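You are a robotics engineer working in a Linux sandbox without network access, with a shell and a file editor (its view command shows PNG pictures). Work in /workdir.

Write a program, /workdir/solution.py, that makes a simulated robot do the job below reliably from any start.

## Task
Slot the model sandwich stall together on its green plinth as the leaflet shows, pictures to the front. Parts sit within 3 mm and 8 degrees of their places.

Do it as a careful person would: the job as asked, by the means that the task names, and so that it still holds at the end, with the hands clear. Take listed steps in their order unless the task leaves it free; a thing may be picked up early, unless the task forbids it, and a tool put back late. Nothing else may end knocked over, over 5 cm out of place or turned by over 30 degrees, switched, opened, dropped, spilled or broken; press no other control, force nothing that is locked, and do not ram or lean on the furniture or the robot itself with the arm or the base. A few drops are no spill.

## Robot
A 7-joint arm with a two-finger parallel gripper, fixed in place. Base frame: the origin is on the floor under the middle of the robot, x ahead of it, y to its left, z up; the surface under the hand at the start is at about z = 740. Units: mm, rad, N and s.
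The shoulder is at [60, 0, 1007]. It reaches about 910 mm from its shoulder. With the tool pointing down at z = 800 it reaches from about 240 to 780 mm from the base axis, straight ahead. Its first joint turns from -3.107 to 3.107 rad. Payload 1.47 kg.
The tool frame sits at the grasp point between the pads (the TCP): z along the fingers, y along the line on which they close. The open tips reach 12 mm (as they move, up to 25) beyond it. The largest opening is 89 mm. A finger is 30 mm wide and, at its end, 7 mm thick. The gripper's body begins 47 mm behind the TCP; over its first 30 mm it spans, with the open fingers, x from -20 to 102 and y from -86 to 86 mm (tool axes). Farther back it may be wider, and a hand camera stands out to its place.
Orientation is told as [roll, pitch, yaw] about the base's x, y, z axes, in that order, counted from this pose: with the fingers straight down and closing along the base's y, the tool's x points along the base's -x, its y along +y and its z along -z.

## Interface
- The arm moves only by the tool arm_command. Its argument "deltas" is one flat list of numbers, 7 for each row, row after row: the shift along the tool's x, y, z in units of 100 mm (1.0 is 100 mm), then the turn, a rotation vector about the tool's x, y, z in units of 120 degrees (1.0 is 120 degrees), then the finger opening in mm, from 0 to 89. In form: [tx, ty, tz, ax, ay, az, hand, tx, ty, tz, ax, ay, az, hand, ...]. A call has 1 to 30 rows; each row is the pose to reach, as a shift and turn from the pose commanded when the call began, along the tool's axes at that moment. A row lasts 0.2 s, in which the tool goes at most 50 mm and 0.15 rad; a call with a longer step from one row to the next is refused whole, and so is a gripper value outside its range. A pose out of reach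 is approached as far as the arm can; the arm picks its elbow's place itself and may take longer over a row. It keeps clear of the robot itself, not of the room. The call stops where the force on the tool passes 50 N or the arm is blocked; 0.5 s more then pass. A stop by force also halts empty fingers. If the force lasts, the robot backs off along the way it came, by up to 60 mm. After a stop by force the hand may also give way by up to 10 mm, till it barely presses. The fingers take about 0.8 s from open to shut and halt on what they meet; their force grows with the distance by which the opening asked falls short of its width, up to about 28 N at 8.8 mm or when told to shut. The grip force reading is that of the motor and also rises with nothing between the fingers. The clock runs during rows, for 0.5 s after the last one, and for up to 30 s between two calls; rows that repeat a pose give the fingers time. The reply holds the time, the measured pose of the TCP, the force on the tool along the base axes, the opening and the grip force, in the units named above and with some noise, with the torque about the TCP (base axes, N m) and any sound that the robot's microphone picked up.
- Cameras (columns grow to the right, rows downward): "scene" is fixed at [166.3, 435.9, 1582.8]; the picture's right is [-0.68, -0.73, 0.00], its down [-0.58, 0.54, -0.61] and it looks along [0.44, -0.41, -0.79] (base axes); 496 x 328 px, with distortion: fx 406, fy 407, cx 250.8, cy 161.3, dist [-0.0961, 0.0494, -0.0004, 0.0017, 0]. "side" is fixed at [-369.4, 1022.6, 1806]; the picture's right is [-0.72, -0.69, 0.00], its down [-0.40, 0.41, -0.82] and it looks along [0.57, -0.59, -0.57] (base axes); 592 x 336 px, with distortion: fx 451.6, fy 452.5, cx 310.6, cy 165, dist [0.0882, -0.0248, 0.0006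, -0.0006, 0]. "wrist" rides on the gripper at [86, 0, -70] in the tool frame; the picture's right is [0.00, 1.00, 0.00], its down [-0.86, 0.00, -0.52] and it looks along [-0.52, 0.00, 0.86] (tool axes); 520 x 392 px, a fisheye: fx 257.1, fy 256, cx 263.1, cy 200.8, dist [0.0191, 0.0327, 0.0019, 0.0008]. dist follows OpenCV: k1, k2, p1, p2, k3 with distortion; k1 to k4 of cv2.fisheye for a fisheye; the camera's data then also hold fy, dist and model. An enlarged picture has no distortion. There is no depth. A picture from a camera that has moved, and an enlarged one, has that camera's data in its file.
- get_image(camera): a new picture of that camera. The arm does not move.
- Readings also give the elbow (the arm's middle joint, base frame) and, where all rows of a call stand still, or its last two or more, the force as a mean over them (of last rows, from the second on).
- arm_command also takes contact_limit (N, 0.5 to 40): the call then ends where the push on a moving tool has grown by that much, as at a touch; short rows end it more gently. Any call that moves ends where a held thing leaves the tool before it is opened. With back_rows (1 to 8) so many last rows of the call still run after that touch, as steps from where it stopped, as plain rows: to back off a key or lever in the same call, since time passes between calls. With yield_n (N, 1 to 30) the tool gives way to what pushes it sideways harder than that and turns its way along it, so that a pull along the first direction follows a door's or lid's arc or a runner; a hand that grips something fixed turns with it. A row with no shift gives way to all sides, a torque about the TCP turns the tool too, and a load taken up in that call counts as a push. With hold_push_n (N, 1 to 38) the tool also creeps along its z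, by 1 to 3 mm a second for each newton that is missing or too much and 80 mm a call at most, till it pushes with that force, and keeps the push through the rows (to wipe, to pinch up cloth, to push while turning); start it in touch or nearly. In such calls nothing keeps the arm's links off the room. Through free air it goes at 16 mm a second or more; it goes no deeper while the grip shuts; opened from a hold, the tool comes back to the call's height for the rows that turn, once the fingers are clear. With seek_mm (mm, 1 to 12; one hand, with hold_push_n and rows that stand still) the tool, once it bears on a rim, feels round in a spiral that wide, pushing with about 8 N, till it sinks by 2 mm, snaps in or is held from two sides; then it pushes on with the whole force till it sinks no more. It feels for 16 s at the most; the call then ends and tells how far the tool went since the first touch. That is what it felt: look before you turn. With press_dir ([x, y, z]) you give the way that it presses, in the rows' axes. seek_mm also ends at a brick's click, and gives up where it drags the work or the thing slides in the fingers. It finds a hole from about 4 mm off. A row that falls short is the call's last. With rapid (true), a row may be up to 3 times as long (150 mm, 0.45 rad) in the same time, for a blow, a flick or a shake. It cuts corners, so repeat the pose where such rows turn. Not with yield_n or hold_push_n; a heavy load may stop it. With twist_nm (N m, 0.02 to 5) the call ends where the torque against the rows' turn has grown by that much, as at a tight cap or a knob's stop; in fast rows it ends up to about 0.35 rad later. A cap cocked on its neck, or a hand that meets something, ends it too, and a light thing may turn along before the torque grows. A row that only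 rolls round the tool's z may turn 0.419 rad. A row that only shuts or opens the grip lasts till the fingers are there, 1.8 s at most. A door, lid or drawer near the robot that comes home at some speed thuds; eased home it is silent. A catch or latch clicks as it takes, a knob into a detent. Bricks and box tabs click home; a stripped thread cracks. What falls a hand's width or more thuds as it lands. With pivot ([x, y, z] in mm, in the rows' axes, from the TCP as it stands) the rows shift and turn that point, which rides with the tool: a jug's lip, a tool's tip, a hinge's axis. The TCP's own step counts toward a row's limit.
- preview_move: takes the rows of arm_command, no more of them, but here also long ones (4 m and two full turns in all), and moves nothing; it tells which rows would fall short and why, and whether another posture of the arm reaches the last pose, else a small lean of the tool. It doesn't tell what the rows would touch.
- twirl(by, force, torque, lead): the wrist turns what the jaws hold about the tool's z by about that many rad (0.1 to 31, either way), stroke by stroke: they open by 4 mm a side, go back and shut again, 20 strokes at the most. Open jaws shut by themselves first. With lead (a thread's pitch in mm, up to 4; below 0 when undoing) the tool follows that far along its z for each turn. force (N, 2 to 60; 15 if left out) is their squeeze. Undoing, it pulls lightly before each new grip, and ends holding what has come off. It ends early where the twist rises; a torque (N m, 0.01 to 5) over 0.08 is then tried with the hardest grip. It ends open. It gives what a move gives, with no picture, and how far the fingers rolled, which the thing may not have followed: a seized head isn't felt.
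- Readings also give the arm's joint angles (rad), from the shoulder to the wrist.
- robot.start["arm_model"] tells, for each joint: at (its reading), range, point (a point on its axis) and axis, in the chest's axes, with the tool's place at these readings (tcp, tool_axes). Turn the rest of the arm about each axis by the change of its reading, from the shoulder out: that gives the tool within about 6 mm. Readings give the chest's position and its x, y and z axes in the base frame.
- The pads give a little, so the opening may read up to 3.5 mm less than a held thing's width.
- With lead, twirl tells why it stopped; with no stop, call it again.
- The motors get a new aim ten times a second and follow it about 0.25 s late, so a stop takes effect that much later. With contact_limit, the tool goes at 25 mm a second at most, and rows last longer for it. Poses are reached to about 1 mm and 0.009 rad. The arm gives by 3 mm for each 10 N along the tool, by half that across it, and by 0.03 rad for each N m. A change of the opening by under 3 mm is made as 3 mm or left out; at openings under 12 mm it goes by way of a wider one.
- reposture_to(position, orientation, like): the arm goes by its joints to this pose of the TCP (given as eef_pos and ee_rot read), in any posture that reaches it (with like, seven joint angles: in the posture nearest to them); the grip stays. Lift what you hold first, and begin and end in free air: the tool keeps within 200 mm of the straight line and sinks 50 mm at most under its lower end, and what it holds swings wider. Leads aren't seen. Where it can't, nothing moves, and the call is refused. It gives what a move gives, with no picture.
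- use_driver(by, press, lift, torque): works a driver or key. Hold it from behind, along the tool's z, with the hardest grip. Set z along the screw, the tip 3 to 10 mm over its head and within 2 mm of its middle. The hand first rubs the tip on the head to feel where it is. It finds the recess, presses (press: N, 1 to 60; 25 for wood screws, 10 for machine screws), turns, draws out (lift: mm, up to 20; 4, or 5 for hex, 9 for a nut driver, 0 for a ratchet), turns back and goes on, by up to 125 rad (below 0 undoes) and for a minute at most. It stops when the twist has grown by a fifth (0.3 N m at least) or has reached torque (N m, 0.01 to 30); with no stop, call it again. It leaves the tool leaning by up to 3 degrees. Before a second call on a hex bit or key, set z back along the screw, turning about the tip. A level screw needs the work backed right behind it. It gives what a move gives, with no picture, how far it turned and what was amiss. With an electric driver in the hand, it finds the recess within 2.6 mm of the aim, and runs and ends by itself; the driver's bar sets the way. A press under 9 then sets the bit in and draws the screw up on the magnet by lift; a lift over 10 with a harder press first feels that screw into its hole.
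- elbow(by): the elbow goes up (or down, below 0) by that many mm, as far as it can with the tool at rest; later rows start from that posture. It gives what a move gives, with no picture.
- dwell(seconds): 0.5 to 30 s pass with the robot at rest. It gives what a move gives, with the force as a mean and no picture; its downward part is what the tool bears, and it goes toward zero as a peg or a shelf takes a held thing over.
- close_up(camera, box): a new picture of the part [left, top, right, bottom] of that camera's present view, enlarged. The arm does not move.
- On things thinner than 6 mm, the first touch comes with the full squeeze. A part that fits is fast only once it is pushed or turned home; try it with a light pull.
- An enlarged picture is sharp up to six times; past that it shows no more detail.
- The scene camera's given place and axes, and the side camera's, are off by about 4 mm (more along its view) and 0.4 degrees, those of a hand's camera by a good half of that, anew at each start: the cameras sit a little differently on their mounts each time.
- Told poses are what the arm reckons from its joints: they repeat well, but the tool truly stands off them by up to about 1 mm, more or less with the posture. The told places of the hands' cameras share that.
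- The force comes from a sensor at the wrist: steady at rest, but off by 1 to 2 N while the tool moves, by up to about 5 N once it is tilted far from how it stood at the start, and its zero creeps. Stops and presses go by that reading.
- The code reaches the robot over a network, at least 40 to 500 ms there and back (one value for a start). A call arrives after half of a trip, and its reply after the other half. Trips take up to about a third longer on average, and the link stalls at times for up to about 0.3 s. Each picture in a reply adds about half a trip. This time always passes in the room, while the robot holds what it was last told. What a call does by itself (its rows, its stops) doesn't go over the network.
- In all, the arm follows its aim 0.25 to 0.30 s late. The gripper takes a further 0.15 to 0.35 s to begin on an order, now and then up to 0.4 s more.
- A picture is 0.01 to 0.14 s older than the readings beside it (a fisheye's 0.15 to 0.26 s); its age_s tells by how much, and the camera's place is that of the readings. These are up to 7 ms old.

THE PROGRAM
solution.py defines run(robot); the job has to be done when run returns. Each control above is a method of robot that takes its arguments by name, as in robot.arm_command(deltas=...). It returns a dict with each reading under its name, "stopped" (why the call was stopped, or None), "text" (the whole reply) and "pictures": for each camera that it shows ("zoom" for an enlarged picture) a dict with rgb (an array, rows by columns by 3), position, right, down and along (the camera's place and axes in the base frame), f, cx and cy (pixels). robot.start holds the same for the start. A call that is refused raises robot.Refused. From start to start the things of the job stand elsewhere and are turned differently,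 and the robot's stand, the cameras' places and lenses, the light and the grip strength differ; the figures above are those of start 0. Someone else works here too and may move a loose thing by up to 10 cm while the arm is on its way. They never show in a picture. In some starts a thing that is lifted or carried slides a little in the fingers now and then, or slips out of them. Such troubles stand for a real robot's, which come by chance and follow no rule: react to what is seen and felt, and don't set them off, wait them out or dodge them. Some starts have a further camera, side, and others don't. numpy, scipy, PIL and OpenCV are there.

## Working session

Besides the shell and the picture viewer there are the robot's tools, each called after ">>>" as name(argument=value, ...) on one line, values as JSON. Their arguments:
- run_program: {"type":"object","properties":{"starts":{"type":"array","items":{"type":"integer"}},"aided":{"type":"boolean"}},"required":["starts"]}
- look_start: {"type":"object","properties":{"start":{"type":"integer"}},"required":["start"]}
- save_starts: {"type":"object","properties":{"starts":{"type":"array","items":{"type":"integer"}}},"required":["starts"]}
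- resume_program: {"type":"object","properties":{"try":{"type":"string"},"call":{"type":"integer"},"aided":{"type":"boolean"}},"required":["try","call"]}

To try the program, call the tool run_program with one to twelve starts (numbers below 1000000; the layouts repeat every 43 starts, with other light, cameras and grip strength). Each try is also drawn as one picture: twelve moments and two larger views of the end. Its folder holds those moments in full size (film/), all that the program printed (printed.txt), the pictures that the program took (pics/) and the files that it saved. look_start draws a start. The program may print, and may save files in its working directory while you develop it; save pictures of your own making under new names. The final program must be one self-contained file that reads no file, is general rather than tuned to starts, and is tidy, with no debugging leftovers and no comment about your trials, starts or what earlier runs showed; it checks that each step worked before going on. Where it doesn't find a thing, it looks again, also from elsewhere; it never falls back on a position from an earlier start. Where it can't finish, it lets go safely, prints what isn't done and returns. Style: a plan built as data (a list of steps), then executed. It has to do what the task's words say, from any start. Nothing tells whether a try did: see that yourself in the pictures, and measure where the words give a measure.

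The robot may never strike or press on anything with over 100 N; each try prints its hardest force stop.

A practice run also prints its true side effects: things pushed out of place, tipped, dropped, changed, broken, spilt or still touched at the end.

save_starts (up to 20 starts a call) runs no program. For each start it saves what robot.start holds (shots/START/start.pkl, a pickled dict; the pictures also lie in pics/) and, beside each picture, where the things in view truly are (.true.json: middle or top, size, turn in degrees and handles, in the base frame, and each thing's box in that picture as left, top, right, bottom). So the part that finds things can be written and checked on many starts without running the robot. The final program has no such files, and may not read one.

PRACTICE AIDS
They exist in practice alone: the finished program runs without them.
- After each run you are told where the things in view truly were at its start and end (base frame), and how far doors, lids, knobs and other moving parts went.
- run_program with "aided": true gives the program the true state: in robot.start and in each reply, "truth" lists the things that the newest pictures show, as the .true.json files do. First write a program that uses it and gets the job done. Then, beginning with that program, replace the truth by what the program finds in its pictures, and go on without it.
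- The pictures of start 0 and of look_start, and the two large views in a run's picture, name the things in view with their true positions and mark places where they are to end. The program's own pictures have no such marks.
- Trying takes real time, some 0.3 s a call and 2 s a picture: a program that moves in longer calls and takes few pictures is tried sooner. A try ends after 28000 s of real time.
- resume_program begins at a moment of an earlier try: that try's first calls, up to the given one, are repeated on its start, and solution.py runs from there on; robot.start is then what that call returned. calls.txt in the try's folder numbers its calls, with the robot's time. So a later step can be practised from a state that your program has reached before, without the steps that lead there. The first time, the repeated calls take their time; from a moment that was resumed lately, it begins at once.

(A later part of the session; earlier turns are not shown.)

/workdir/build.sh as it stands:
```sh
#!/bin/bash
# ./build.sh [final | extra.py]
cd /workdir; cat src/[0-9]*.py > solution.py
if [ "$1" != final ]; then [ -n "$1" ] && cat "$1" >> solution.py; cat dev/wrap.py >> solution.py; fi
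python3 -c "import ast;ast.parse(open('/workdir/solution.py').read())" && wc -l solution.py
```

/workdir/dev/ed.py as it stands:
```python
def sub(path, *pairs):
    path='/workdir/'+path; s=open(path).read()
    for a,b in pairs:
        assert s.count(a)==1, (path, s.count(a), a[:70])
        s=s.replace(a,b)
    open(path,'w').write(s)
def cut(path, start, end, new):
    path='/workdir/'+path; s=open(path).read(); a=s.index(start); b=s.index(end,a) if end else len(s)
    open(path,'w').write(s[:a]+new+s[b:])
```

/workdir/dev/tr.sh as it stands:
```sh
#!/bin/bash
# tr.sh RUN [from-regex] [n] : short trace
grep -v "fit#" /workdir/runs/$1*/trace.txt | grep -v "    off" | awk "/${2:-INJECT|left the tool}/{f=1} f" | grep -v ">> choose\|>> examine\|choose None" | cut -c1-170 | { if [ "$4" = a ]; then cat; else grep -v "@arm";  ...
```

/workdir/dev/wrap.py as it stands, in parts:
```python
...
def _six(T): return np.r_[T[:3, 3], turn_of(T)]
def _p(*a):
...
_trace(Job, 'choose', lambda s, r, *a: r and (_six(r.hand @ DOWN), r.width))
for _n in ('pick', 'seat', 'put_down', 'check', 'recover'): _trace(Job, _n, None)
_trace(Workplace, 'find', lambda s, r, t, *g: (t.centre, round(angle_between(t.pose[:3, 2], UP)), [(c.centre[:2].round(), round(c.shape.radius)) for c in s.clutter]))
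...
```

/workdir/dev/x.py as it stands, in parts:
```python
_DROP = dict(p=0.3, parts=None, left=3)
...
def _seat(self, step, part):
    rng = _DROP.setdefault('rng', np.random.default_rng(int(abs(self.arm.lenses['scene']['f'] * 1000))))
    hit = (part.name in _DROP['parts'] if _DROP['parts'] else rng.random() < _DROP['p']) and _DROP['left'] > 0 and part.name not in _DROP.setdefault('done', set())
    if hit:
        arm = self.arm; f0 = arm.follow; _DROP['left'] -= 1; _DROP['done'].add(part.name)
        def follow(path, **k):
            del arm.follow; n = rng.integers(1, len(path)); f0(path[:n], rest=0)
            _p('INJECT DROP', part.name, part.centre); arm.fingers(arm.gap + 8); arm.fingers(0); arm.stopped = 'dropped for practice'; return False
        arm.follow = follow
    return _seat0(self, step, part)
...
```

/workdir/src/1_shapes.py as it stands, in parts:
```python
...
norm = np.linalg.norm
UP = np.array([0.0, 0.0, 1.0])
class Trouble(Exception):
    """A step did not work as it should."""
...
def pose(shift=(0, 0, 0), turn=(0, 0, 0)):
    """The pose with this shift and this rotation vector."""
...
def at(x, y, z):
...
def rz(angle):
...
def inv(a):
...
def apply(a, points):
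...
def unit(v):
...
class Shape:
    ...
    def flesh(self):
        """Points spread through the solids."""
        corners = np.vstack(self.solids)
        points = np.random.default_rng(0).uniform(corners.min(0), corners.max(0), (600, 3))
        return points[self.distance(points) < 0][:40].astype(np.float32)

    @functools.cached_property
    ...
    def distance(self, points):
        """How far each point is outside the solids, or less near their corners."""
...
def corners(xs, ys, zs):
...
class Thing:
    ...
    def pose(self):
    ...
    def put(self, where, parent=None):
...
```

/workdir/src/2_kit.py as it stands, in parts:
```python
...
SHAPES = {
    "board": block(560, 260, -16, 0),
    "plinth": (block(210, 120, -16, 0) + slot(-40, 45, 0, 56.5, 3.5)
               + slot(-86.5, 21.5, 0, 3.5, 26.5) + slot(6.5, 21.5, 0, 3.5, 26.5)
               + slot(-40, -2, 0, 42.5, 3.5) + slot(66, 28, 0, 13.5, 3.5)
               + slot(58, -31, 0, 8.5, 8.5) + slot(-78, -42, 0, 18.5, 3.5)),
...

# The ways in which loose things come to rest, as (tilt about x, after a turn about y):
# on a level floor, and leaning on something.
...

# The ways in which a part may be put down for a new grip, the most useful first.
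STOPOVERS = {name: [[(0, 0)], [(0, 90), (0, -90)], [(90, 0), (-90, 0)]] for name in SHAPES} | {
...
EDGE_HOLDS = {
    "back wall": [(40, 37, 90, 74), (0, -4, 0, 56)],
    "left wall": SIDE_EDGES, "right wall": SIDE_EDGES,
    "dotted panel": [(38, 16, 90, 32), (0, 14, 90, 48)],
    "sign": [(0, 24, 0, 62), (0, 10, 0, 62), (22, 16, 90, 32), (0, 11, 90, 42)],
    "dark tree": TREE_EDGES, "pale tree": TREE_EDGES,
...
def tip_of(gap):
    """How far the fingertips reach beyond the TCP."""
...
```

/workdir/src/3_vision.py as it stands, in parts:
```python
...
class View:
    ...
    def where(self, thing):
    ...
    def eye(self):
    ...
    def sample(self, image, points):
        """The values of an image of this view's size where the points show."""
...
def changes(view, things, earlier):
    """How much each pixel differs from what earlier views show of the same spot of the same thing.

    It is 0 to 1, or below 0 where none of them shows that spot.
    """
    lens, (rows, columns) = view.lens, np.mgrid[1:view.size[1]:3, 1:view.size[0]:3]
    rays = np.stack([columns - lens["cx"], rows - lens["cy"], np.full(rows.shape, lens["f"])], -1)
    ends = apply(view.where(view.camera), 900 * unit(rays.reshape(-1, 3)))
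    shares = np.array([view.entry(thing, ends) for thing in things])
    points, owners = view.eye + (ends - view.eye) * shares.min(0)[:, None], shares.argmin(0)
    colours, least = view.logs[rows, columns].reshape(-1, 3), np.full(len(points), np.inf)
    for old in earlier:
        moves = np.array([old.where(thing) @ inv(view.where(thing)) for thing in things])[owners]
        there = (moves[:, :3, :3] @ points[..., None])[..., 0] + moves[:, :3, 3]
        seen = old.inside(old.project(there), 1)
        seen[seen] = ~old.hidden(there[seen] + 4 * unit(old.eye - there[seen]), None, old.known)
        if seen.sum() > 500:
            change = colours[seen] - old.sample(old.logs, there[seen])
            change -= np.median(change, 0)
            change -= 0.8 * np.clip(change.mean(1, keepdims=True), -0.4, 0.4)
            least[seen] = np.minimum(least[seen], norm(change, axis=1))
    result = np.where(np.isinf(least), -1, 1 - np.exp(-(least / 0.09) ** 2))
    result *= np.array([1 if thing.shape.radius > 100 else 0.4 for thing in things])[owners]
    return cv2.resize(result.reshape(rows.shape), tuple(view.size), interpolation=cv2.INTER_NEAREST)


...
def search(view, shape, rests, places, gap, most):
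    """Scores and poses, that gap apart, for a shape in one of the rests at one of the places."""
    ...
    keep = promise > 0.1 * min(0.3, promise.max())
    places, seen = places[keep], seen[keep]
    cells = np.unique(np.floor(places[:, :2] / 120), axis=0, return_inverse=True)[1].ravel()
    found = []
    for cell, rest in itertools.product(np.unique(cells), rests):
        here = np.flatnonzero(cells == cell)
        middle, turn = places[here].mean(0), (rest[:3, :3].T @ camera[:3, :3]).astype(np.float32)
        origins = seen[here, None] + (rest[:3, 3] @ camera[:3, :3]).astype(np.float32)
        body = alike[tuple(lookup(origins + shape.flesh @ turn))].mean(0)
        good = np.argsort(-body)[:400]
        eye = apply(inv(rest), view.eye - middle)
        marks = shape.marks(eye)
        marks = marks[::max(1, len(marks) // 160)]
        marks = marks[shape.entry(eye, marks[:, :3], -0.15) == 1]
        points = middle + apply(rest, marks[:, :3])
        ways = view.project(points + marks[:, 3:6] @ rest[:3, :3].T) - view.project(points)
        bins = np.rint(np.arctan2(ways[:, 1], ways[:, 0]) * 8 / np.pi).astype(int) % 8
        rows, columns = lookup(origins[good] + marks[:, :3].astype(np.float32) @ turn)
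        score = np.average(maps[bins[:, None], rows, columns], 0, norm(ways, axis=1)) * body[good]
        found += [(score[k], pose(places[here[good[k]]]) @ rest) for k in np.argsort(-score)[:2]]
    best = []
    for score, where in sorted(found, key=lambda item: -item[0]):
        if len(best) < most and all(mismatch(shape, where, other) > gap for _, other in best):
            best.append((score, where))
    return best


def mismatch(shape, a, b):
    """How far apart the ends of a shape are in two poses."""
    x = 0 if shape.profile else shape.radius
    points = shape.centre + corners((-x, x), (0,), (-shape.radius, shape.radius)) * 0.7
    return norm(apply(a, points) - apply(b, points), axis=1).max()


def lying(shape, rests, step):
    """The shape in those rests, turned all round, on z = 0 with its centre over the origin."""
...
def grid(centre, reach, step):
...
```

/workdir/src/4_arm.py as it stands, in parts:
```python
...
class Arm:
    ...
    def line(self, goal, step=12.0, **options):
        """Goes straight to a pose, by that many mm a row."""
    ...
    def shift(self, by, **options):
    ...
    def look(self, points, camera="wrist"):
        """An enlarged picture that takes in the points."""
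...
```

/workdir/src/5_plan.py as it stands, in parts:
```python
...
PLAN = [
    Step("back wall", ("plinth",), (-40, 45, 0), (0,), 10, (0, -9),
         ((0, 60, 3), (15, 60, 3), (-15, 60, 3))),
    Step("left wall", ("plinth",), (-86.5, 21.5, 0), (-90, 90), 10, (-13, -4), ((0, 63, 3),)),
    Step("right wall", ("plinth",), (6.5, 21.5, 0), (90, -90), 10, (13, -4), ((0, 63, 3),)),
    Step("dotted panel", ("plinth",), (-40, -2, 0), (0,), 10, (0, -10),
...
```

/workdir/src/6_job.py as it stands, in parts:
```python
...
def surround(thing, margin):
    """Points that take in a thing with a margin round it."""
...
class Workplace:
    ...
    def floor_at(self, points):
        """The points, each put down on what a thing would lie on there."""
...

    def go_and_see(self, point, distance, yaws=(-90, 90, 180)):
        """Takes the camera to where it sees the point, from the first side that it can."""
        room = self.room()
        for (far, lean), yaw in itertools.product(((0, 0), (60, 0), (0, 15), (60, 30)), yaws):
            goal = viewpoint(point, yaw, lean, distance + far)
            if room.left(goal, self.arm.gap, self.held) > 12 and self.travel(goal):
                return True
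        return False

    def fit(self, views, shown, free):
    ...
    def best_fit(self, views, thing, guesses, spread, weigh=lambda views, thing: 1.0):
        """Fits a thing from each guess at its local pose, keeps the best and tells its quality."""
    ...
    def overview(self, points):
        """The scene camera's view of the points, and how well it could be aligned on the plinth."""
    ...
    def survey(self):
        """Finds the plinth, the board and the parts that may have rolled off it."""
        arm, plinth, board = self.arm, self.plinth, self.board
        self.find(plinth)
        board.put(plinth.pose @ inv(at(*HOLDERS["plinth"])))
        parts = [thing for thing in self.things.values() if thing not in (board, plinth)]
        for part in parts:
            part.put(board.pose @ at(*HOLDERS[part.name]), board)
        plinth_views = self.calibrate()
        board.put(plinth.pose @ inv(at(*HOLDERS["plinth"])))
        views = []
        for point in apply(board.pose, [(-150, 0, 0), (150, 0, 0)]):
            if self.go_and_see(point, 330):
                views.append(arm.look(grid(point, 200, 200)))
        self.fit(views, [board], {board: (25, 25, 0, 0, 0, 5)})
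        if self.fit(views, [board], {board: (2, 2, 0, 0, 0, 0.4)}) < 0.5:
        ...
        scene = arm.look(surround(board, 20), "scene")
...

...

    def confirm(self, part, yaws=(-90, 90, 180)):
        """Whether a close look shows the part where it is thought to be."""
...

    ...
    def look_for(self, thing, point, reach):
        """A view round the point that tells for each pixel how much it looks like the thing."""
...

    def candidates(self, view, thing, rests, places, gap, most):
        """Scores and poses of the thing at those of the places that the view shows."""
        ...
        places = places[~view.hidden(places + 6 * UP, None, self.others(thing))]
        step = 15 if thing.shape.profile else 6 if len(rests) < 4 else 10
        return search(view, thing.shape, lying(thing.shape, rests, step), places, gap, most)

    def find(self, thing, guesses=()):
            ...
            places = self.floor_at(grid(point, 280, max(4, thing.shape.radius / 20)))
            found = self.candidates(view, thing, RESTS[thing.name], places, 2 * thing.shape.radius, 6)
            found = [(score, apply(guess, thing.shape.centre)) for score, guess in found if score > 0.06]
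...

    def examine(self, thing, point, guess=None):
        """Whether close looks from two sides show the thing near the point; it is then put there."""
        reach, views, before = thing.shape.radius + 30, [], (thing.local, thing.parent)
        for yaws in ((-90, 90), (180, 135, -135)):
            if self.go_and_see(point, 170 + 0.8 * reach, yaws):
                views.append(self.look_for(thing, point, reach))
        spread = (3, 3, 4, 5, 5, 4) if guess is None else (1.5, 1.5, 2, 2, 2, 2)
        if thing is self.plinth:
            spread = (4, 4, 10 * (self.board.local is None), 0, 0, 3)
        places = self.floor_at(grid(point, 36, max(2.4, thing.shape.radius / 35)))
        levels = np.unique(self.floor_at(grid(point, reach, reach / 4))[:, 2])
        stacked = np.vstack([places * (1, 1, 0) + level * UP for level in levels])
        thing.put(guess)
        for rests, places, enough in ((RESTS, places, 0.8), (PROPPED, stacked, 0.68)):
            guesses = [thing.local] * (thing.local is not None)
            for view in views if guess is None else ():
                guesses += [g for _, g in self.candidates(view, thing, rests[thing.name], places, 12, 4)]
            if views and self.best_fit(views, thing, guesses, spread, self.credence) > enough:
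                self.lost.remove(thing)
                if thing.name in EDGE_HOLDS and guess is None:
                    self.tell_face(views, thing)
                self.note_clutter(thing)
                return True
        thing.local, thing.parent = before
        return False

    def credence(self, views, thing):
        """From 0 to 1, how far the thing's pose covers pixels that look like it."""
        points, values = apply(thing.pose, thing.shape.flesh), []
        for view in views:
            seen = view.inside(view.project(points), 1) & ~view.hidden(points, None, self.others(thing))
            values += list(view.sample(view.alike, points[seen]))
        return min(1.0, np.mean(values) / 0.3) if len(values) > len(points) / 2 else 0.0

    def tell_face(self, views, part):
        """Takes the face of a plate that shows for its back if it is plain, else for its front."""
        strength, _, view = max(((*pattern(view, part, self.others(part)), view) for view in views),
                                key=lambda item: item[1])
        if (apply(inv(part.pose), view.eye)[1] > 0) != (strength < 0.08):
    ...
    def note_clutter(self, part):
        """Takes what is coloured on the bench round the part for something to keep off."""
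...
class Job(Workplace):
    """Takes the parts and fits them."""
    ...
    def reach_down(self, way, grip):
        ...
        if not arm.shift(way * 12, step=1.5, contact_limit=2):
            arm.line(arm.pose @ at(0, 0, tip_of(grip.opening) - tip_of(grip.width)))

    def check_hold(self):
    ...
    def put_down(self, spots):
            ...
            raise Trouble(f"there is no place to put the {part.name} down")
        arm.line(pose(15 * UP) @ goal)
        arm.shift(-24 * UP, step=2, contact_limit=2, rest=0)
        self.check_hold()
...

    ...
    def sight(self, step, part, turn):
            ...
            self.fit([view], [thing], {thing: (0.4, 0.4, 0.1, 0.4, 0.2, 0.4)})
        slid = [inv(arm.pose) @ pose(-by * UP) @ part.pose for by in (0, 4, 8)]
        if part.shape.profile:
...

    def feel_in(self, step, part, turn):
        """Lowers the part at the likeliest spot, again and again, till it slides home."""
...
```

```bash
cd /workdir/dev; python3 - <<'E'
from ed import *
cut('src/6_job.py','''        views = []
        for yaw in (-90, 180, 90):
            if self.go_and_see(plinth.pose''','    def confirm(','''        views = [arm.look(surround(plinth, 12)) for yaw in (-90, 180, 90)
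                 if self.go_and_see(plinth.pose[:3, 3], 230, (yaw,))]
        for _ in range(2 * (len(views) > 1)):
            spots, terms = [], []
            for view in views:
                self.fit([view], [plinth], {plinth: (4, 4, 0, 0, 0, 1), self.wrist: (0, 0, 2, 0, 0, 0)})
                spots += list(plinth.local[:2, 3])
                terms += list(np.c_[np.eye(2), -view.where(self.hand)[:2, :2]])
            plinth.local[:2, 3], shift = np.linalg.lstsq(terms, spots, rcond=None)[0].reshape(2, 2)
            self.wrist.local = at(*shift, 0) @ self.wrist.local
        free = {plinth: (1, 1, 0, 0, 0, 0.5), self.wrist: (1.5, 1.5, 1.5, 0.25, 0.25, 0.25)}
        if len(views) < 2 or min(self.fit(views, [plinth], free) for _ in range(2)) < 0.8:
            self.wrist.local = arm.mount
            raise Trouble("the plinth did not stay where it was seen")
        return views

''')
sub('src/6_job.py',
("        for yaws in ((-90, 90), (180, 135, -135)):\n            if self.go_and_see(point, 170","        for yaws in [(-90, 90), (180, 135, -135)][:1 if self.board.local is None else 2]:\n            if self.go_and_see(point, 170"),
)
sub('dev/drop.py',("n = rng.integers(1, len(path))","far = [k for k, p in enumerate(path) if k and norm((p - path[0])[:2, 3]) > 8] or [len(path) - 1]; n = rng.choice(far)"),
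("self.arm.lenses['scene']['f'] * 1000)","self.arm.lenses['scene']['f'] * 1000 + _DROP.get('seed', 0))"))
E
cd ..; cp dev/drop.py dev/x.py; cat >> dev/x.py <<'E'
_DROP.update(parts=['back wall', 'left wall'])
PLAN[:] = PLAN[:2]
E
./build.sh dev/x.py
```

```text
1773 solution.py
```

>>> run_program(starts=[2,4], aided=true)

```text
start 2: the program ran to its end; ended at 410 s after 148 calls; force stops 0; side effects: none; picture: runs/022_start2/film.png
truly, at the start (base frame, mm): stall back wall middle [685.0, 265.0, 788.0], turned -90.0 degrees; stall side wall middle [600.0, 305.0, 791.0], turned -90.0 degrees; stall side wall middle [685.0, -175.0, 791.0], turned -90.0 degrees; dotted stall panel middle [600.0, -135.0, 770.0], turned -90.0 degrees; model chalkboard middle [515.0, -80.0, 771.0], turned -90.0 degrees; dark tree half middle [685.0, -100.0, 787.0], turned -90.0 degrees; stall counter middle [680.0, -10.0, 769.0], turned -90.0 degrees; striped stall roof middle [679.0, 117.0, 774.0], turned -90.0 degrees; stall sign middle [515.0, 265.0, 767.0], turned -90.0 degrees; pale tree half middle [600.0, 225.0, 780.0], turned -90.0 degrees; model table middle [515.0, -130.0, 764.0], turned -90.0 degrees; model parasol middle [515.0, -188.0, 783.0], turned -90.0 degrees; blue napkin middle [594.0, -408.0, 764.0], its own corners [[649.0, -351.0, 779.0], [585.0, -361.0, 753.0], [542.0, -510.0, 773.0], [672.0, -435.0, 754.0]], 25% lying open; stall plinth middle [550.0, 65.0, 764.0], turned -90.0 degrees
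truly, at the end (base frame, mm): stall back wall middle [388.0, 171.0, 741.0], turned 86.0 degrees; stall side wall middle [600.0, 305.0, 791.0], turned -90.0 degrees; stall side wall middle [685.0, -175.0, 791.0], turned -90.0 degrees; dotted stall panel middle [600.0, -135.0, 770.0], turned -90.0 degrees; model chalkboard middle [515.0, -80.0, 771.0], turned -90.0 degrees; dark tree half middle [685.0, -100.0, 787.0], turned -90.0 degrees; stall counter middle [680.0, -10.0, 769.0], turned -90.0 degrees; striped stall roof middle [679.0, 117.0, 774.0], turned -90.0 degrees; stall sign middle [515.0, 265.0, 767.0], turned -90.0 degrees; pale tree half middle [600.0, 225.0, 780.0], turned -90.0 degrees; model table middle [515.0, -130.0, 764.0], turned -90.0 degrees; model parasol middle [515.0, -188.0, 783.0], turned -90.0 degrees; stall plinth middle [550.0, 65.0, 764.0], turned -90.0 degrees; stall parts board middle [595.0, 65.0, 756.0], turned -90.0 degrees
back wall: the arm stopped on its way (dropped for practice)
back wall: the back wall is not where it was
back wall: the back wall has slipped out
back wall: the back wall is not where it was
back wall: the arm stopped on its way (stopped in row 6: the held thing left the tool; the commanded pose is now the measured one)
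not done: back wall
calls 148 time 410.2 pics 38 cpu 61

start 4: the program ran to its end; ended at 3676 s after 585 calls; force stops 0; side effects: none; picture: runs/022_start4/film.png
truly, at the start (base frame, mm): stall back wall middle [685.0, 215.0, 788.0], turned -90.0 degrees; stall side wall middle [600.0, 255.0, 791.0], turned -90.0 degrees; stall side wall middle [685.0, -225.0, 791.0], turned -90.0 degrees; dotted stall panel middle [600.0, -185.0, 770.0], turned -90.0 degrees; model chalkboard middle [515.0, -130.0, 771.0], turned -90.0 degrees; dark tree half middle [685.0, -150.0, 787.0], turned -90.0 degrees; stall counter middle [680.0, -60.0, 769.0], turned -90.0 degrees; striped stall roof middle [679.0, 67.0, 774.0], turned -90.0 degrees; stall sign middle [515.0, 215.0, 767.0], turned -90.0 degrees; pale tree half middle [600.0, 175.0, 780.0], turned -90.0 degrees; model table middle [515.0, -180.0, 764.0], turned -90.0 degrees; model parasol middle [515.0, -238.0, 783.0], turned -90.0 degrees
truly, at the end (base frame, mm): stall back wall middle [657.0, 156.0, 806.0], turned -91.0 degrees; stall side wall middle [600.0, 255.0, 791.0], turned -90.0 degrees; stall side wall middle [685.0, -225.0, 791.0], turned -90.0 degrees; dotted stall panel middle [600.0, -185.0, 770.0], turned -90.0 degrees; model chalkboard middle [515.0, -130.0, 771.0], turned -90.0 degrees; dark tree half middle [685.0, -150.0, 787.0], turned -90.0 degrees; stall counter middle [680.0, -60.0, 769.0], turned -90.0 degrees; striped stall roof middle [679.0, 67.0, 774.0], turned -90.0 degrees; stall sign middle [515.0, 215.0, 767.0], turned -90.0 degrees; pale tree half middle [600.0, 175.0, 780.0], turned -90.0 degrees; model table middle [515.0, -180.0, 764.0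], turned -90.0 degrees; model parasol middle [515.0, -238.0, 783.0], turned -90.0 degrees
back wall: the arm stopped on its way (dropped for practice)
back wall: the back wall was not found
back wall: the back wall was not found
back wall: the back wall was not found
back wall: the back wall was not found
not done: back wall
calls 585 time 3675.8 pics 276 cpu 2427
```

```bash
cd /workdir; dev/tr.sh 022_start2 INJECT 130 a | cut -c1-150 | grep -v "^\[[0-9 ]*\] @arm [0-9]* \[.*\] F.*g 0.0" ; echo; dev/tr.sh 022_start4 INJECT 14
```

```text
[32 85] INJECT DROP back wall [673.02 250.63 867.26]
[33 87] @arm 4 [673.5 251.5 911.8] [  0.4  -0.7 -88.3] F [0.5 0.5 0.2] g 10.7 0.1  
[34 89] PRINT back wall: the arm stopped on its way (dropped for practice)
[34 89] >> recover
[36 93] @arm 8 cont=10 [673.7 251.1 942.3] [  0.4  -0.7 -88.3] F [0.2 0.1 0. ] g 0.0 19.4  
[36 93] >> find back wall
[40 101] << examine (array([684.9 , 264.07, 788.15]), False) cpu 1.9
[46 121]     PATTERN back wall 14 [0.37 0.79]
[46 121]     PATTERN back wall 15 [0.36 0.79]
[47 121] << examine (array([721.22, 250.33, 757.62]), True) cpu 4.7
[47 121] << find (array([721.7 , 251.58, 758.15]), 90, []) cpu 12.1
[47 121] << choose (array([ -0.  , -30.12,  -1.05,  87.26, -87.26,  55.59]), 56) cpu 1.1
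[47 121] >> pick back wall
[48 134] @arm 27 [684.3 250.3 830.7] [  5.9 -23.2 -16.9] F [ 0.  -0.2  0.1] g 67.6 0.0  
[49 137] @arm 6 [671.6 250.4 825.3] [  0.4 -24.9   0.8] F [ 0.1 -0.3  0.3] g 67.6 0.0  
[51 140] @arm 6 cont=5 [686.6 250.5 792.3] [  0.4 -24.9   0.7] F [-0.1 -0.4  0.5] g 67.6 0.2  
[52 142] @arm 3 cont=5 [688.4 250.3 788.1] [  0.1 -24.5   0.9] F [ 0.  -0.5  0.2] g 67.6 0.0  
[53 144] @arm 10 cont=2 [688.8 250.8 780.4] [  0.1 -24.5   0.9] F [-0.2 -0.4  0.7] g 67.6 0.6 stopped in row 8: the force on the tool changed by as mu
[54 146] @arm 3 [687.9 250.3 782.2] [  0.1 -24.5   0.9] F [ 0.  -0.1  0.1] g 67.6 0.2  
[55 148] @arm 4 [687.6 250.7 782.6] [  0.1 -24.5   0.8] F [-0.3 -0.2  0.4] g 56.0 24.0  
[56 150] @arm 8 cont=12 [687.5 250.8 806.2] [  0.1 -24.5   0.8] F [-0.1  0.   0. ] g 56.0 24.0  
[56 150] >> put_down 
[57 158] @arm 30 [326.3 263.2 806.1] [  0.1 -24.8   0.3] F [ 0.  -0.2  0.2] g 56.0 23.1  
[58 160] @arm 3 [326.5 265.5 791.9] [ -0.1 -24.9   0.2] F [-0.1 -0.2  0.2] g 56.0 23.6  
[59 161] @arm 3 [326.9 265.8 781.8] [  0.  -24.3   0.1] F [-0.2 -0.1  0. ] g 56.0 23.8  
[60 164] @arm 12 cont=2 [326.4 265.6 766.5] [  0.  -24.3   0.1] F [-0.2  0.1  0.5] g 56.0 23.8 stopped in row 9: the force on the tool changed by as m
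[61 166] @arm 4 [326.4 265.6 766.5] [  0.  -24.3   0.1] F [-0.2 -0.1  0.4] g 67.9 0.0  
[62 169] @arm 8 cont=6 [310.3 265.8 802.9] [  0.  -24.2   0.1] F [ 0.1 -0.2  0.1] g 67.9 0.0  
[63 178] @arm 30 [353.2 185.4 803.2] [  23.8  -30.7 -121. ] F [-0.5  1.3 -0.6] g 67.9 0.0  
[64 186] @arm 30 [ 361.3  299.3 1125.4] [ 0.1  0.2 90. ] F [-0.3  0.5  0. ] g 67.9 0.0  
[65 189] @arm 13 [360.  299.8 864.4] [ 0.1 -0.2 90.1] F [0.4 0.1 0. ] g 67.9 0.0  
[66 189] << choose (array([ 42.99, -26.58,  37.  ,  84.92,  35.18,  35.18]), 74) cpu 0.9
[66 189] >> pick back wall
[67 198] @arm 28 [384.6 223.9 846.3] [ -17.2   44.4 -114.5] F [ 0.5 -1.6 -0.1] g 86.1 0.0  
[68 200] @arm 6 [365.8 195.3 796.7] [ -0.1  44.9 -89.5] F [ 0.7 -1.4 -0.3] g 86.1 0.1  
[70 204] @arm 5 cont=5 [366.4 220.  771.2] [  0.3  45.2 -89.5] F [ 0.8 -1.6 -0.2] g 86.1 0.1  
[71 205] @arm 3 cont=5 [365.7 223.5 768.8] [  0.3  45.2 -89.5] F [ 0.7 -1.8 -0.3] g 86.1 0.1  
[72 208] @arm 10 cont=2 [365.9 222.9 760.2] [  0.2  45.2 -89.6] F [ 0.6 -1.9  0.5] g 86.1 0.6 stopped in row 8: the force on the tool changed by as mu
[73 209] @arm 3 [366.  220.2 763. ] [  0.3  45.2 -89.5] F [ 0.6 -1.6 -0.2] g 86.1 0.1  
[74 211] @arm 4 [365.9 219.7 763.4] [  0.2  45.2 -89.3] F [ 0.8 -1.5 -0.4] g 73.9 24.0  
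[75 214] @arm 8 cont=12 [366.2 219.7 786.8] [  0.2  45.2 -89.3] F [ 0.6 -1.6 -0.2] g 73.9 24.0  
[75 214] >> put_down 
[76 221] @arm 30 [366.5 286.6 859.9] [  0.1 -44.6 -90.2] F [-0.7  1.8 -1. ] g 73.9 23.5  
[77 223] @arm 3 [365.3 287.2 849.7] [ -0.1 -45.3 -90. ] F [-0.8  1.5 -1.2] g 73.9 23.5  
[78 226] @arm 12 cont=2 [365.4 287.1 835. ] [  0.  -45.3 -90.1] F [-0.7  1.6 -0.4] g 73.9 23.5 stopped in row 10: the force on the tool changed by as 
[79 228] @arm 4 [365.4 287.2 835. ] [  0.  -45.3 -90.1] F [-0.6  1.7 -1. ] g 86.1 0.0  
[80 231] @arm 8 cont=6 [365.4 316.1 862.8] [  0.  -45.4 -90.1] F [-0.6  1.8 -1. ] g 86.1 0.1  
[81 234] @arm 13 [360.8 230.7 911.4] [  0.1   0.1 -89.5] F [0.  0.1 0. ] g 86.1 0.2  
[82 234] << choose (array([ 10.93,  -0.  ,  73.02,  61.56,   0.  , 169.14]), 3) cpu 0.2
[82 234] >> pick back wall
[83 240] @arm 19 [432.8 261.7 825.7] [ 2.7 49.7  1.5] F [ 0.2  0.4 -1. ] g 12.5 0.1  
[84 240]    TRUTH back wall true[358. 210. 741.] y-91.0 t90 err[ 1.8 53.4 47.7]
[84 240] PRINT back wall: the back wall is not where it was
[84 240] >> recover
[85 243] @arm 5 [432.8 261.7 825.7] [ 2.7 49.7  1.5] F [ 0.1  0.5 -0.9] g 12.5 0.0  
[86 245] @arm 4 [432.8 261.7 825.7] [ 2.7 49.7  1.5] F [ 0.2  0.7 -0.9] g 12.5 0.1  
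[87 247] @arm 8 cont=10 [432.2 262.6 855.6] [ 2.7 49.7  1.5] F [ 0.2  0.2 -1.1] g 12.5 0.1  
[87 247] >> find back wall
[88 252] @arm 20 [360.3 263.1 989. ] [ -0.3   0.1 -90.1] F [0.1 0.1 0. ] g 12.5 0.0  
[90 260] @arm 6 [356.5 189.3 908.1] [  0.5  -0.3 -90.2] F [ 0.  -0.1  0.3] g 12.5 0.1  
[92 265] @arm 16 [333.7 211.7 908.3] [  -0.2    0.1 -179.8] F [0.2 0.  0.2] g 12.5 0.1  
[93 265]     PATTERN back wall 23 [0.35 0.96]
[93 265]     PATTERN back wall 24 [0.33 0.97]
[94 265] << examine (array([355.75, 211.41, 741.62]), True) cpu 4.6
[94 265] << find (array([357.75, 209.8 , 741.94]), 90, [(array([175., 350.]), 68)]) cpu 9.5
[94 265] << choose (array([-42.99, -26.58,  37.  ,  84.92, -35.18, -35.18]), 74) cpu 0.6
[94 265] >> pick back wall
[95 276] @arm 17 [364.1 280.2 797.7] [  1.  -44.4 -91.6] F [-0.8  1.8 -1. ] g 86.4 0.1  
[97 279] @arm 5 cont=5 [363.1 256.  772.6] [  0.4 -44.6 -91.2] F [-1.1  1.7 -0.7] g 86.4 0.1  
[98 281] @arm 3 cont=5 [364.4 252.7 768. ] [  0.4 -44.6 -91.2] F [-0.9  1.7 -0.6] g 86.4 0.0  
[99 283] @arm 10 cont=2 [364.7 253.1 760.6] [  0.4 -44.4 -91.1] F [-0.7  1.3  0.2] g 86.4 0.0 stopped in row 7: the force on the tool changed by as mu
[100 284] @arm 3 [363.9 255.7 763.9] [  0.4 -44.6 -91.2] F [-0.7  1.6 -1.1] g 86.4 0.0  
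[101 287] @arm 4 [363.9 255.6 763.8] [  0.4 -44.6 -91.2] F [-0.7  1.6 -1.1] g 73.9 23.7  
[102 289] @arm 8 cont=12 [363.8 255.5 787.8] [  0.4 -44.6 -91.2] F [-1.   1.6 -0.8] g 62.9 0.2 stopped in row 7: the held thing left the tool; the com
[102 289] PRINT back wall: the back wall has slipped out
[102 289] >> recover
[104 293] @arm 8 cont=10 [363.4 255.7 817.6] [  0.5 -44.6 -91.3] F [-0.8  1.7 -0.8] g 0.0 18.9  
[104 293] >> find back wall
[109 302] << examine (array([357.69, 209.75, 741.72]), True) cpu 1.4
[109 302] << find (array([358.01, 211.7 , 741.58]), 89, [(array([178., 339.]), 80)]) cpu 1.4
[109 302] << choose (array([-40.28, -26.78,  37.  ,  86.39, -29.75, -29.75]), 74) cpu 0.8
[109 302] >> pick back wall
[110 310] @arm 17 [363.7 275.9 799.6] [  0.5 -38.3 -91.6] F [-0.4  1.4 -0.6] g 86.4 0.1  
[112 313] @arm 5 cont=5 [364.  254.9 772.7] [  0.2 -37.8 -90.9] F [-0.8  1.4 -0.5] g 86.4 0.0  
[113 315] @arm 3 cont=5 [363.8 252.  767.8] [  0.8 -37.5 -91.3] F [-0.9  1.6 -0.6] g 86.4 0.1  
[114 317] @arm 11 cont=2 [363.8 252.1 760.1] [  0.7 -37.5 -91.2] F [-1.   1.  -0.3] g 86.4 0.1 stopped in row 8: the force on the tool changed by as m
[115 319] @arm 3 [363.9 254.1 763.4] [  0.8 -37.5 -91.3] F [-0.9  1.6 -0.7] g 86.4 0.0  
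[116 321] @arm 4 [363.8 254.3 763.9] [  0.6 -37.5 -91.2] F [-0.7  0.9 -0.4] g 73.9 23.9  
[117 324] @arm 8 cont=12 [363.7 254.3 787.2] [  0.6 -37.5 -91.2] F [-0.5  1.4 -0.6] g 73.9 23.2  
[117 324] >> put_down 
[118 331] @arm 30 [365.4 194.5 871.9] [ -0.2  51.8 -90.2] F [ 0.5 -1.5 -0.1] g 73.9 23.9  
[119 333] @arm 3 [365.9 192.9 855.6] [  0.1  52.5 -89.9] F [ 0.7 -1.6 -0.4] g 73.9 23.8  
[120 334] @arm 3 [365.4 193.1 846.3] [  0.4  52.2 -90.2] F [ 0.4 -1.8 -0.2] g 73.9 23.2  
[121 337] @arm 12 cont=2 [366.3 192.9 831.8] [  0.4  52.2 -90.2] F [ 0.6 -1.8  0.4] g 73.9 23.5 stopped in row 9: the force on the tool changed by as 
[122 339] @arm 4 [366.3 192.9 831.8] [  0.4  52.2 -90.2] F [ 0.4 -1.7 -0.1] g 86.1 0.1  
[123 342] @arm 8 cont=6 [365.5 160.7 856.2] [  0.4  52.2 -90.2] F [ 0.4 -1.5  0.1] g 86.1 0.1  
[124 347] @arm 17 [361.8 182.  911.9] [ -0.3   0.3 -89.8] F [-0.2  0.1  0. ] g 86.1 0.1  
[125 347] << choose (array([-13.02,  -0.  ,  70.93, -76.07,  -0.  , 163.14]), 3) cpu 0.5
[125 347] >> pick back wall
[126 354] @arm 22 [427.3 213.4 832. ] [ -0.2 -39.8 179.9] F [-0.1  0.6 -0.8] g 12.8 0.2  
[127 354] PRINT back wall: the back wall is not where it was
[127 354] >> recover
[128 357] @arm 5 [427.3 213.4 832.1] [ -0.2 -39.8 179.9] F [ 0.2  0.4 -0.7] g 12.8 0.0  
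[129 358] @arm 4 [427.3 213.4 832.1] [ -0.2 -39.8 179.9] F [ 0.1  0.5 -0.8] g 12.8 0.1  
[130 361] @arm 8 cont=10 [426.8 213.3 861.7] [ -0.2 -39.8 179.9] F [ 0.   0.4 -0.9] g 12.8 0.1  
[130 361] >> find back wall
[131 366] @arm 21 [361.5 214.1 988.7] [  0.4  -0.2 -90. ] F [-0.1 -0.1  0.7] g 12.8 0.0  
[133 373] @arm 9 [362.  140.4 908. ] [  0.   0. -90.] F [ 0.2 -0.2  0.3] g 12.8 0.0  
[135 380] @arm 18 [339.8 162.4 908.1] [  -0.1    0.3 -179.9] F [-0.1  0.   0.2] g 12.8 0.1  
[136 380]     PATTERN back wall 34 [0.01 0.96]
[136 380]     PATTERN back wall 35 [0.01 0.96]
[137 380] << examine (array([361.76, 161.89, 741.62]), True) cpu 4.4
[137 380] << find (array([362.67, 159.52, 741.64]), 89, [(array([178., 339.]), 80), (array([180., 300.]), 68)]) cpu 8.3
[137 380] << choose (array([ 42.99,  26.58,  37.  ,  41.77, 100.84, 100.84]), 74) cpu 0.8
[137 380] >> pick back wall
[138 390] @arm 18 [366.9 228.9 797.4] [  1.1 -44.6 -90.3] F [-1.   1.5 -0.5] g 86.1 0.2  
[140 394] @arm 5 cont=5 [366.4 206.2 771.6] [  0.5 -44.8 -89.4] F [-1.   1.7 -0.7] g 85.5 0.0  
[141 395] @arm 3 cont=5 [368.4 202.6 768. ] [  0.5 -44.8 -89.5] F [-1.1  1.8 -0.7] g 86.1 0.0  
[142 397] @arm 10 cont=2 [367.8 202.7 761. ] [  0.4 -44.7 -89.4] F [-1.4  1.7 -0.3] g 86.1 0.1 stopped in row 7: the force on the tool changed by as m
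[143 399] @arm 3 [368.5 205.3 764.4] [  0.5 -44.8 -89.4] F [-1.1  1.6 -0.9] g 86.1 0.1  

[30 69] INJECT DROP back wall [655.67 138.36 847.6 ]
[32 73] PRINT back wall: the arm stopped on its way (dropped for practice)
[32 73] >> recover
[34 78] >> find back wall
[40 92] << examine (array([683.88, 138.16, 756.76]), False) cpu 23.8
[44 126] << examine (array([695.88, 170.16, 756.76]), False) cpu 26.6
[48 160] << examine (array([567.88,  82.16, 772.76]), False) cpu 18.2
[54 196] << examine (array([655.88, 158.16, 756.76]), False) cpu 16.7
[58 221] << examine (array([615.88, 158.16, 756.76]), False) cpu 22.0
[62 252] << examine (array([639.88,  70.16, 756.76]), False) cpu 13.5
[68 280] << examine (array([696.  , 168.  , 756.76]), False) cpu 16.9
[72 306] << examine (array([680.  , 156.  , 756.76]), False) cpu 13.1
[76 328] << examine (array([648.  , 176.  , 756.76]), False) cpu 13.1
[82 358] << examine (array([620.  , 134.  , 756.76]), False) cpu 25.0
```

View /workdir/runs/022_start4/film.png

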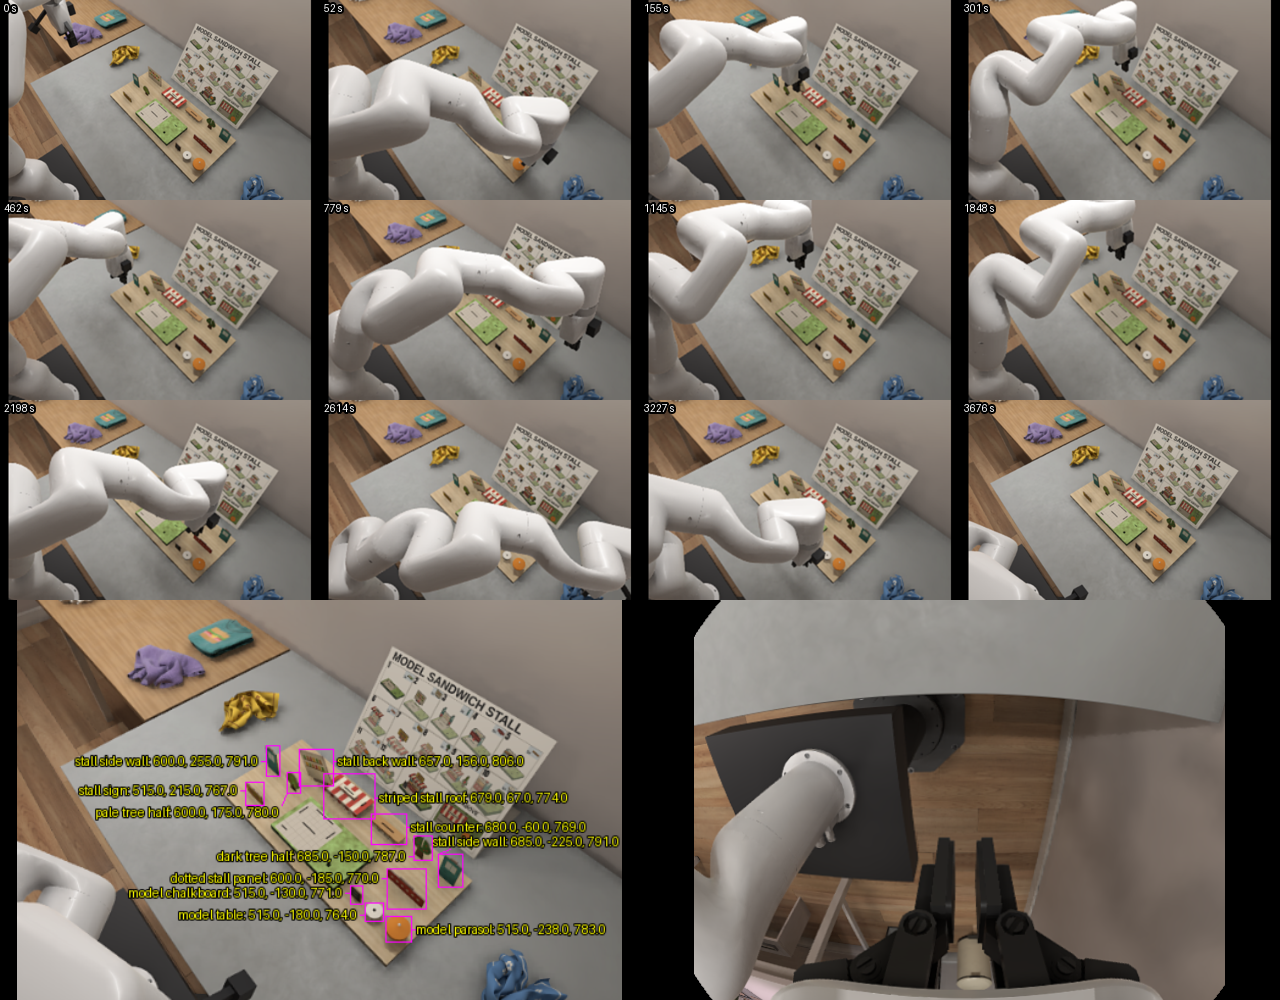

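```bash
cd /workdir/dev
python3 - <<'E'
from ed import *
sub('src/1_shapes.py',
("(600, 3))\n        return points[self.distance(points) < 0][:40].astype(np.float32)\n",
'''(900, 3))
        return points[self.distance(points) < 0][:100].astype(np.float32)

    @functools.cached_property
    def facets(self):
        """The normals of the solids' triangles, each as long as its triangle is large."""
        a, b, c = np.vstack([hull.points[hull.simplices] for hull in self.hulls]).transpose(1, 0, 2)
        return np.cross(b - a, c - a) / 2
'''))
sub('src/3_vision.py',
("origins + shape.flesh @ turn","origins + shape.flesh[:40] @ turn"),
("    result *= np.array([1 if thing.shape.radius > 100 else 0.4 for thing in things])[owners]\n",
 "    on_part = np.array([thing.shape.radius < 100 for thing in things])[owners]\n    result[on_part] = 0.15 + 0.4 * np.maximum(result[on_part], 0)\n"),
("def mismatch(",'''def distinct(shape, found, gap, most):
    """The best of the scores and poses, each that gap from the better ones."""
    best = []
    for score, where in sorted(found, key=lambda item: -item[0]):
        if len(best) < most and all(mismatch(shape, where, other) > gap for _, other in best):
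            best.append((score, where))
    return best


def tumble(views, shape, point, most):
    """Scores and poses, in any attitude near the point, that cover what looks like the shape."""
    random, flesh = np.random.default_rng(0), shape.flesh - shape.centre
    gains = [cv2.GaussianBlur(view.alike, (0, 0), 3) - 0.25 for view in views]

    def score(centres, turns):
        turns = turns.as_matrix()
        points = centres[:, None] + flesh @ turns.transpose(0, 2, 1)
        total = -300 * np.maximum(point[2] - 16 - points[..., 2].min(1), 0)
        for view, gain in zip(views, gains):
            area = abs((unit(view.eye - centres)[:, None] @ turns)[:, 0] @ shape.facets.T).sum(1) / 2
            total += area * view.sample(gain, points).mean(1)
        return total

    centres = point + random.normal((0, 0, 20), (25, 25, 15), (15000, 3))
    turns = Rotation.from_quat(random.normal(size=(15000, 4)))
    best = np.argsort(-score(centres, turns))[:100]
    for scatter in np.geomspace(8, 0.7, 14):
        steps = scatter * random.normal(size=(100, 30, 6)) * np.linspace(0, 1, 30)[:, None]
        best, steps = np.repeat(best, 30), steps.reshape(-1, 6)
        centres = centres[best] + steps[:, :3]
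        turns = Rotation.from_rotvec(steps[:, 3:] * 1.3 / shape.radius) * turns[best]
        scores = score(centres, turns)
        best = scores.reshape(100, 30).argmax(1) + 30 * np.arange(100)
    found = [(scores[k], pose(centres[k], turns[k].as_rotvec(degrees=True)) @ pose(-shape.centre))
             for k in best]
    return distinct(shape, found, 12, most)


def mismatch('''),
('''    best = []
    for score, where in sorted(found, key=lambda item: -item[0]):
        if len(best) < most and all(mismatch(shape, where, other) > gap for _, other in best):
            best.append((score, where))
    return best


def distinct''','''    return distinct(shape, found, gap, most)


def distinct'''),
('''    """How far apart the ends of a shape are in two poses."""
    x = 0 if shape.profile else shape.radius
    points = shape.centre + corners((-x, x), (0,), (-shape.radius, shape.radius)) * 0.7
    return norm(apply(a, points) - apply(b, points), axis=1).max()
''','''    """How far apart the ends of a shape are in two poses, whichever way it faces."""
    x = 0 if shape.profile else shape.radius
    points = shape.centre + corners((-x, x), (0,), (-shape.radius, shape.radius)) * 0.7
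    return min(norm(apply(a, points) - apply(b @ rz(turn), points), axis=1).max() for turn in (0, 180))
'''))
cut('src/2_kit.py','# The ways in which loose things come to rest','# The ways in which a part may be put down','''# The ways in which loose things come to rest on a level floor, as (tilt about x, after a turn about y).
RESTS = {name: [(90, 0)] for name in SHAPES} | {
    "plinth": [(0, 0)], "counter": [(0, 0)], "roof": [(-9, 0)],
    "table": [(76, 0), (180, 0)], "parasol": [(51, 0), (67, 0), (144, 0)]}

''')
cut('src/6_job.py','    def examine(self, thing','    def credence(','''    def examine(self, thing, point, guess=None):
        """Whether close looks from several sides show the thing near the point; it is then put there."""
        reach, views, before = thing.shape.radius + 35, [], (thing.local, thing.parent)
        places = self.floor_at(grid(point, 36, max(2.4, thing.shape.radius / 35)))
        spread = (3, 3, 3, 5, 5, 5) if guess is None else (1.5, 1.5, 2, 2, 2, 2)
        if thing is self.plinth:
            spread = (4, 4, 10 * (self.board.local is None), 0, 0, 3)

        def look_from(*sides):
            for yaws in sides:
                if self.go_and_see(point, 170 + 0.8 * reach, yaws, 12):
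                    views.append(self.look_for(thing, point, reach))

        def matches_one_of(found, enough):
            guesses = [where for _, where in found]
            return len(views) and self.best_fit(views, thing, guesses, spread, self.credence) > enough

        thing.put(guess)
        look_from(*[(-90, 90), (180, 135, -135)][:1 if self.board.local is None else 2])
        if guess is not None:
            there = matches_one_of([(1, guess)], 0.68)
        else:
            there = matches_one_of([found for view in views for found in self.candidates(
                view, thing, places, 12, 4)], 0.68 if thing is self.plinth else 0.8)
            if not there and thing is not self.plinth and any(view.alike.mean() > 0.01 for view in views):
                look_from((90, 45, -45))
                there = matches_one_of([(1, thing.local)] * (thing.local is not None)
                                       + tumble(views, thing.shape, point, 8), 0.66)
        if not there:
            thing.local, thing.parent = before
            return False
        self.lost.remove(thing)
        if thing.name in EDGE_HOLDS and guess is None:
            self.tell_face(views, thing)
        self.note_clutter(thing)
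        return True

''')
cut('src/6_job.py','''        slid = [inv(arm.pose)''','    def feel_in(','''        self.measure_held(view, scene)

    def measure_held(self, view, scene):
        """Fits the held part, which may have slid down or turned between the pads."""
        part = self.held
        slid = [inv(self.arm.pose) @ pose(-by * UP) @ part.pose for by in (0, 4, 8)]
        if part.shape.profile:
            self.best_fit([view, scene], part, slid, (2.5, 1, 2.5, 2, 4, 0))
            self.fit([view], [part], {part: (0.7, 0.7, 0.5, 1, 1, 0)})
            return
        across = abs(self.grip.hand[:3, 1])
        self.best_fit([view, scene], part, slid, np.r_[2 - 1.6 * across, 0.4 + 2.6 * across])
        if not self.grip.by_edges:
            self.fit([view], [part], {part: (0.4, 0.4, 0.1, 0.3, 0.2, 0.3)})

''')
sub('src/6_job.py',
('''    def go_and_see(self, point, distance, yaws=(-90, 90, 180)):''','''    def go_and_see(self, point, distance, yaws=(-90, 90, 180), slant=0):'''),
("itertools.product(((0, 0), (60, 0), (0, 15), (60, 30)), yaws)","itertools.product(((0, slant), (0, 0), (60, 0), (0, 20), (60, 30)), yaws)"),
("def candidates(self, view, thing, rests, places, gap, most):","def candidates(self, view, thing, places, gap, most):"),
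('''        step = 15 if thing.shape.profile else 6 if len(rests) < 4 else 10
        return search(view, thing.shape, lying(thing.shape, rests, step), places, gap, most)''',
'''        rests = lying(thing.shape, RESTS[thing.name], 15 if thing.shape.profile else 6)
        return search(view, thing.shape, rests, places, gap, most)'''),
("self.candidates(view, thing, RESTS[thing.name], places, 2 * thing.shape.radius, 6)","self.candidates(view, thing, places, 2 * thing.shape.radius, 6)"),
('''        arm.line(pose(15 * UP) @ goal)
        arm.shift(-24 * UP''','''        arm.line(pose(12 * UP) @ goal)
        self.check_hold()
        near = surround(part, 12)
        self.measure_held(arm.look(near), self.overview(np.vstack([near, surround(self.plinth, 0)]))[0])
        if part.name in EDGE_HOLDS:
            for _ in range(2):
                arm.line(pose(8 * UP) @ spot @ inv(part.local), step=4, contact_limit=3)
        arm.shift(-22 * UP'''),
("arm.line(arm.pose @ at(0, 0, tip_of(grip.opening) - tip_of(grip.width)))","arm.line(arm.pose @ at(0, 0, min(0, tip_of(grip.opening) - tip_of(grip.width) + 1.5)))"),
)
sub('dev/wrap.py',("for _n in ('pick', 'seat'","""_lg = Job.let_go
def _letgo(self, where, *a): _p('   let go: off', _six(inv(where) @ self.held.pose)); return _lg(self, where, *a)
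Job.let_go = _letgo
for _n in ('pick', 'seat'"""))
E
cd ..; ./build.sh dev/x.py
```

```text
1833 solution.py
```

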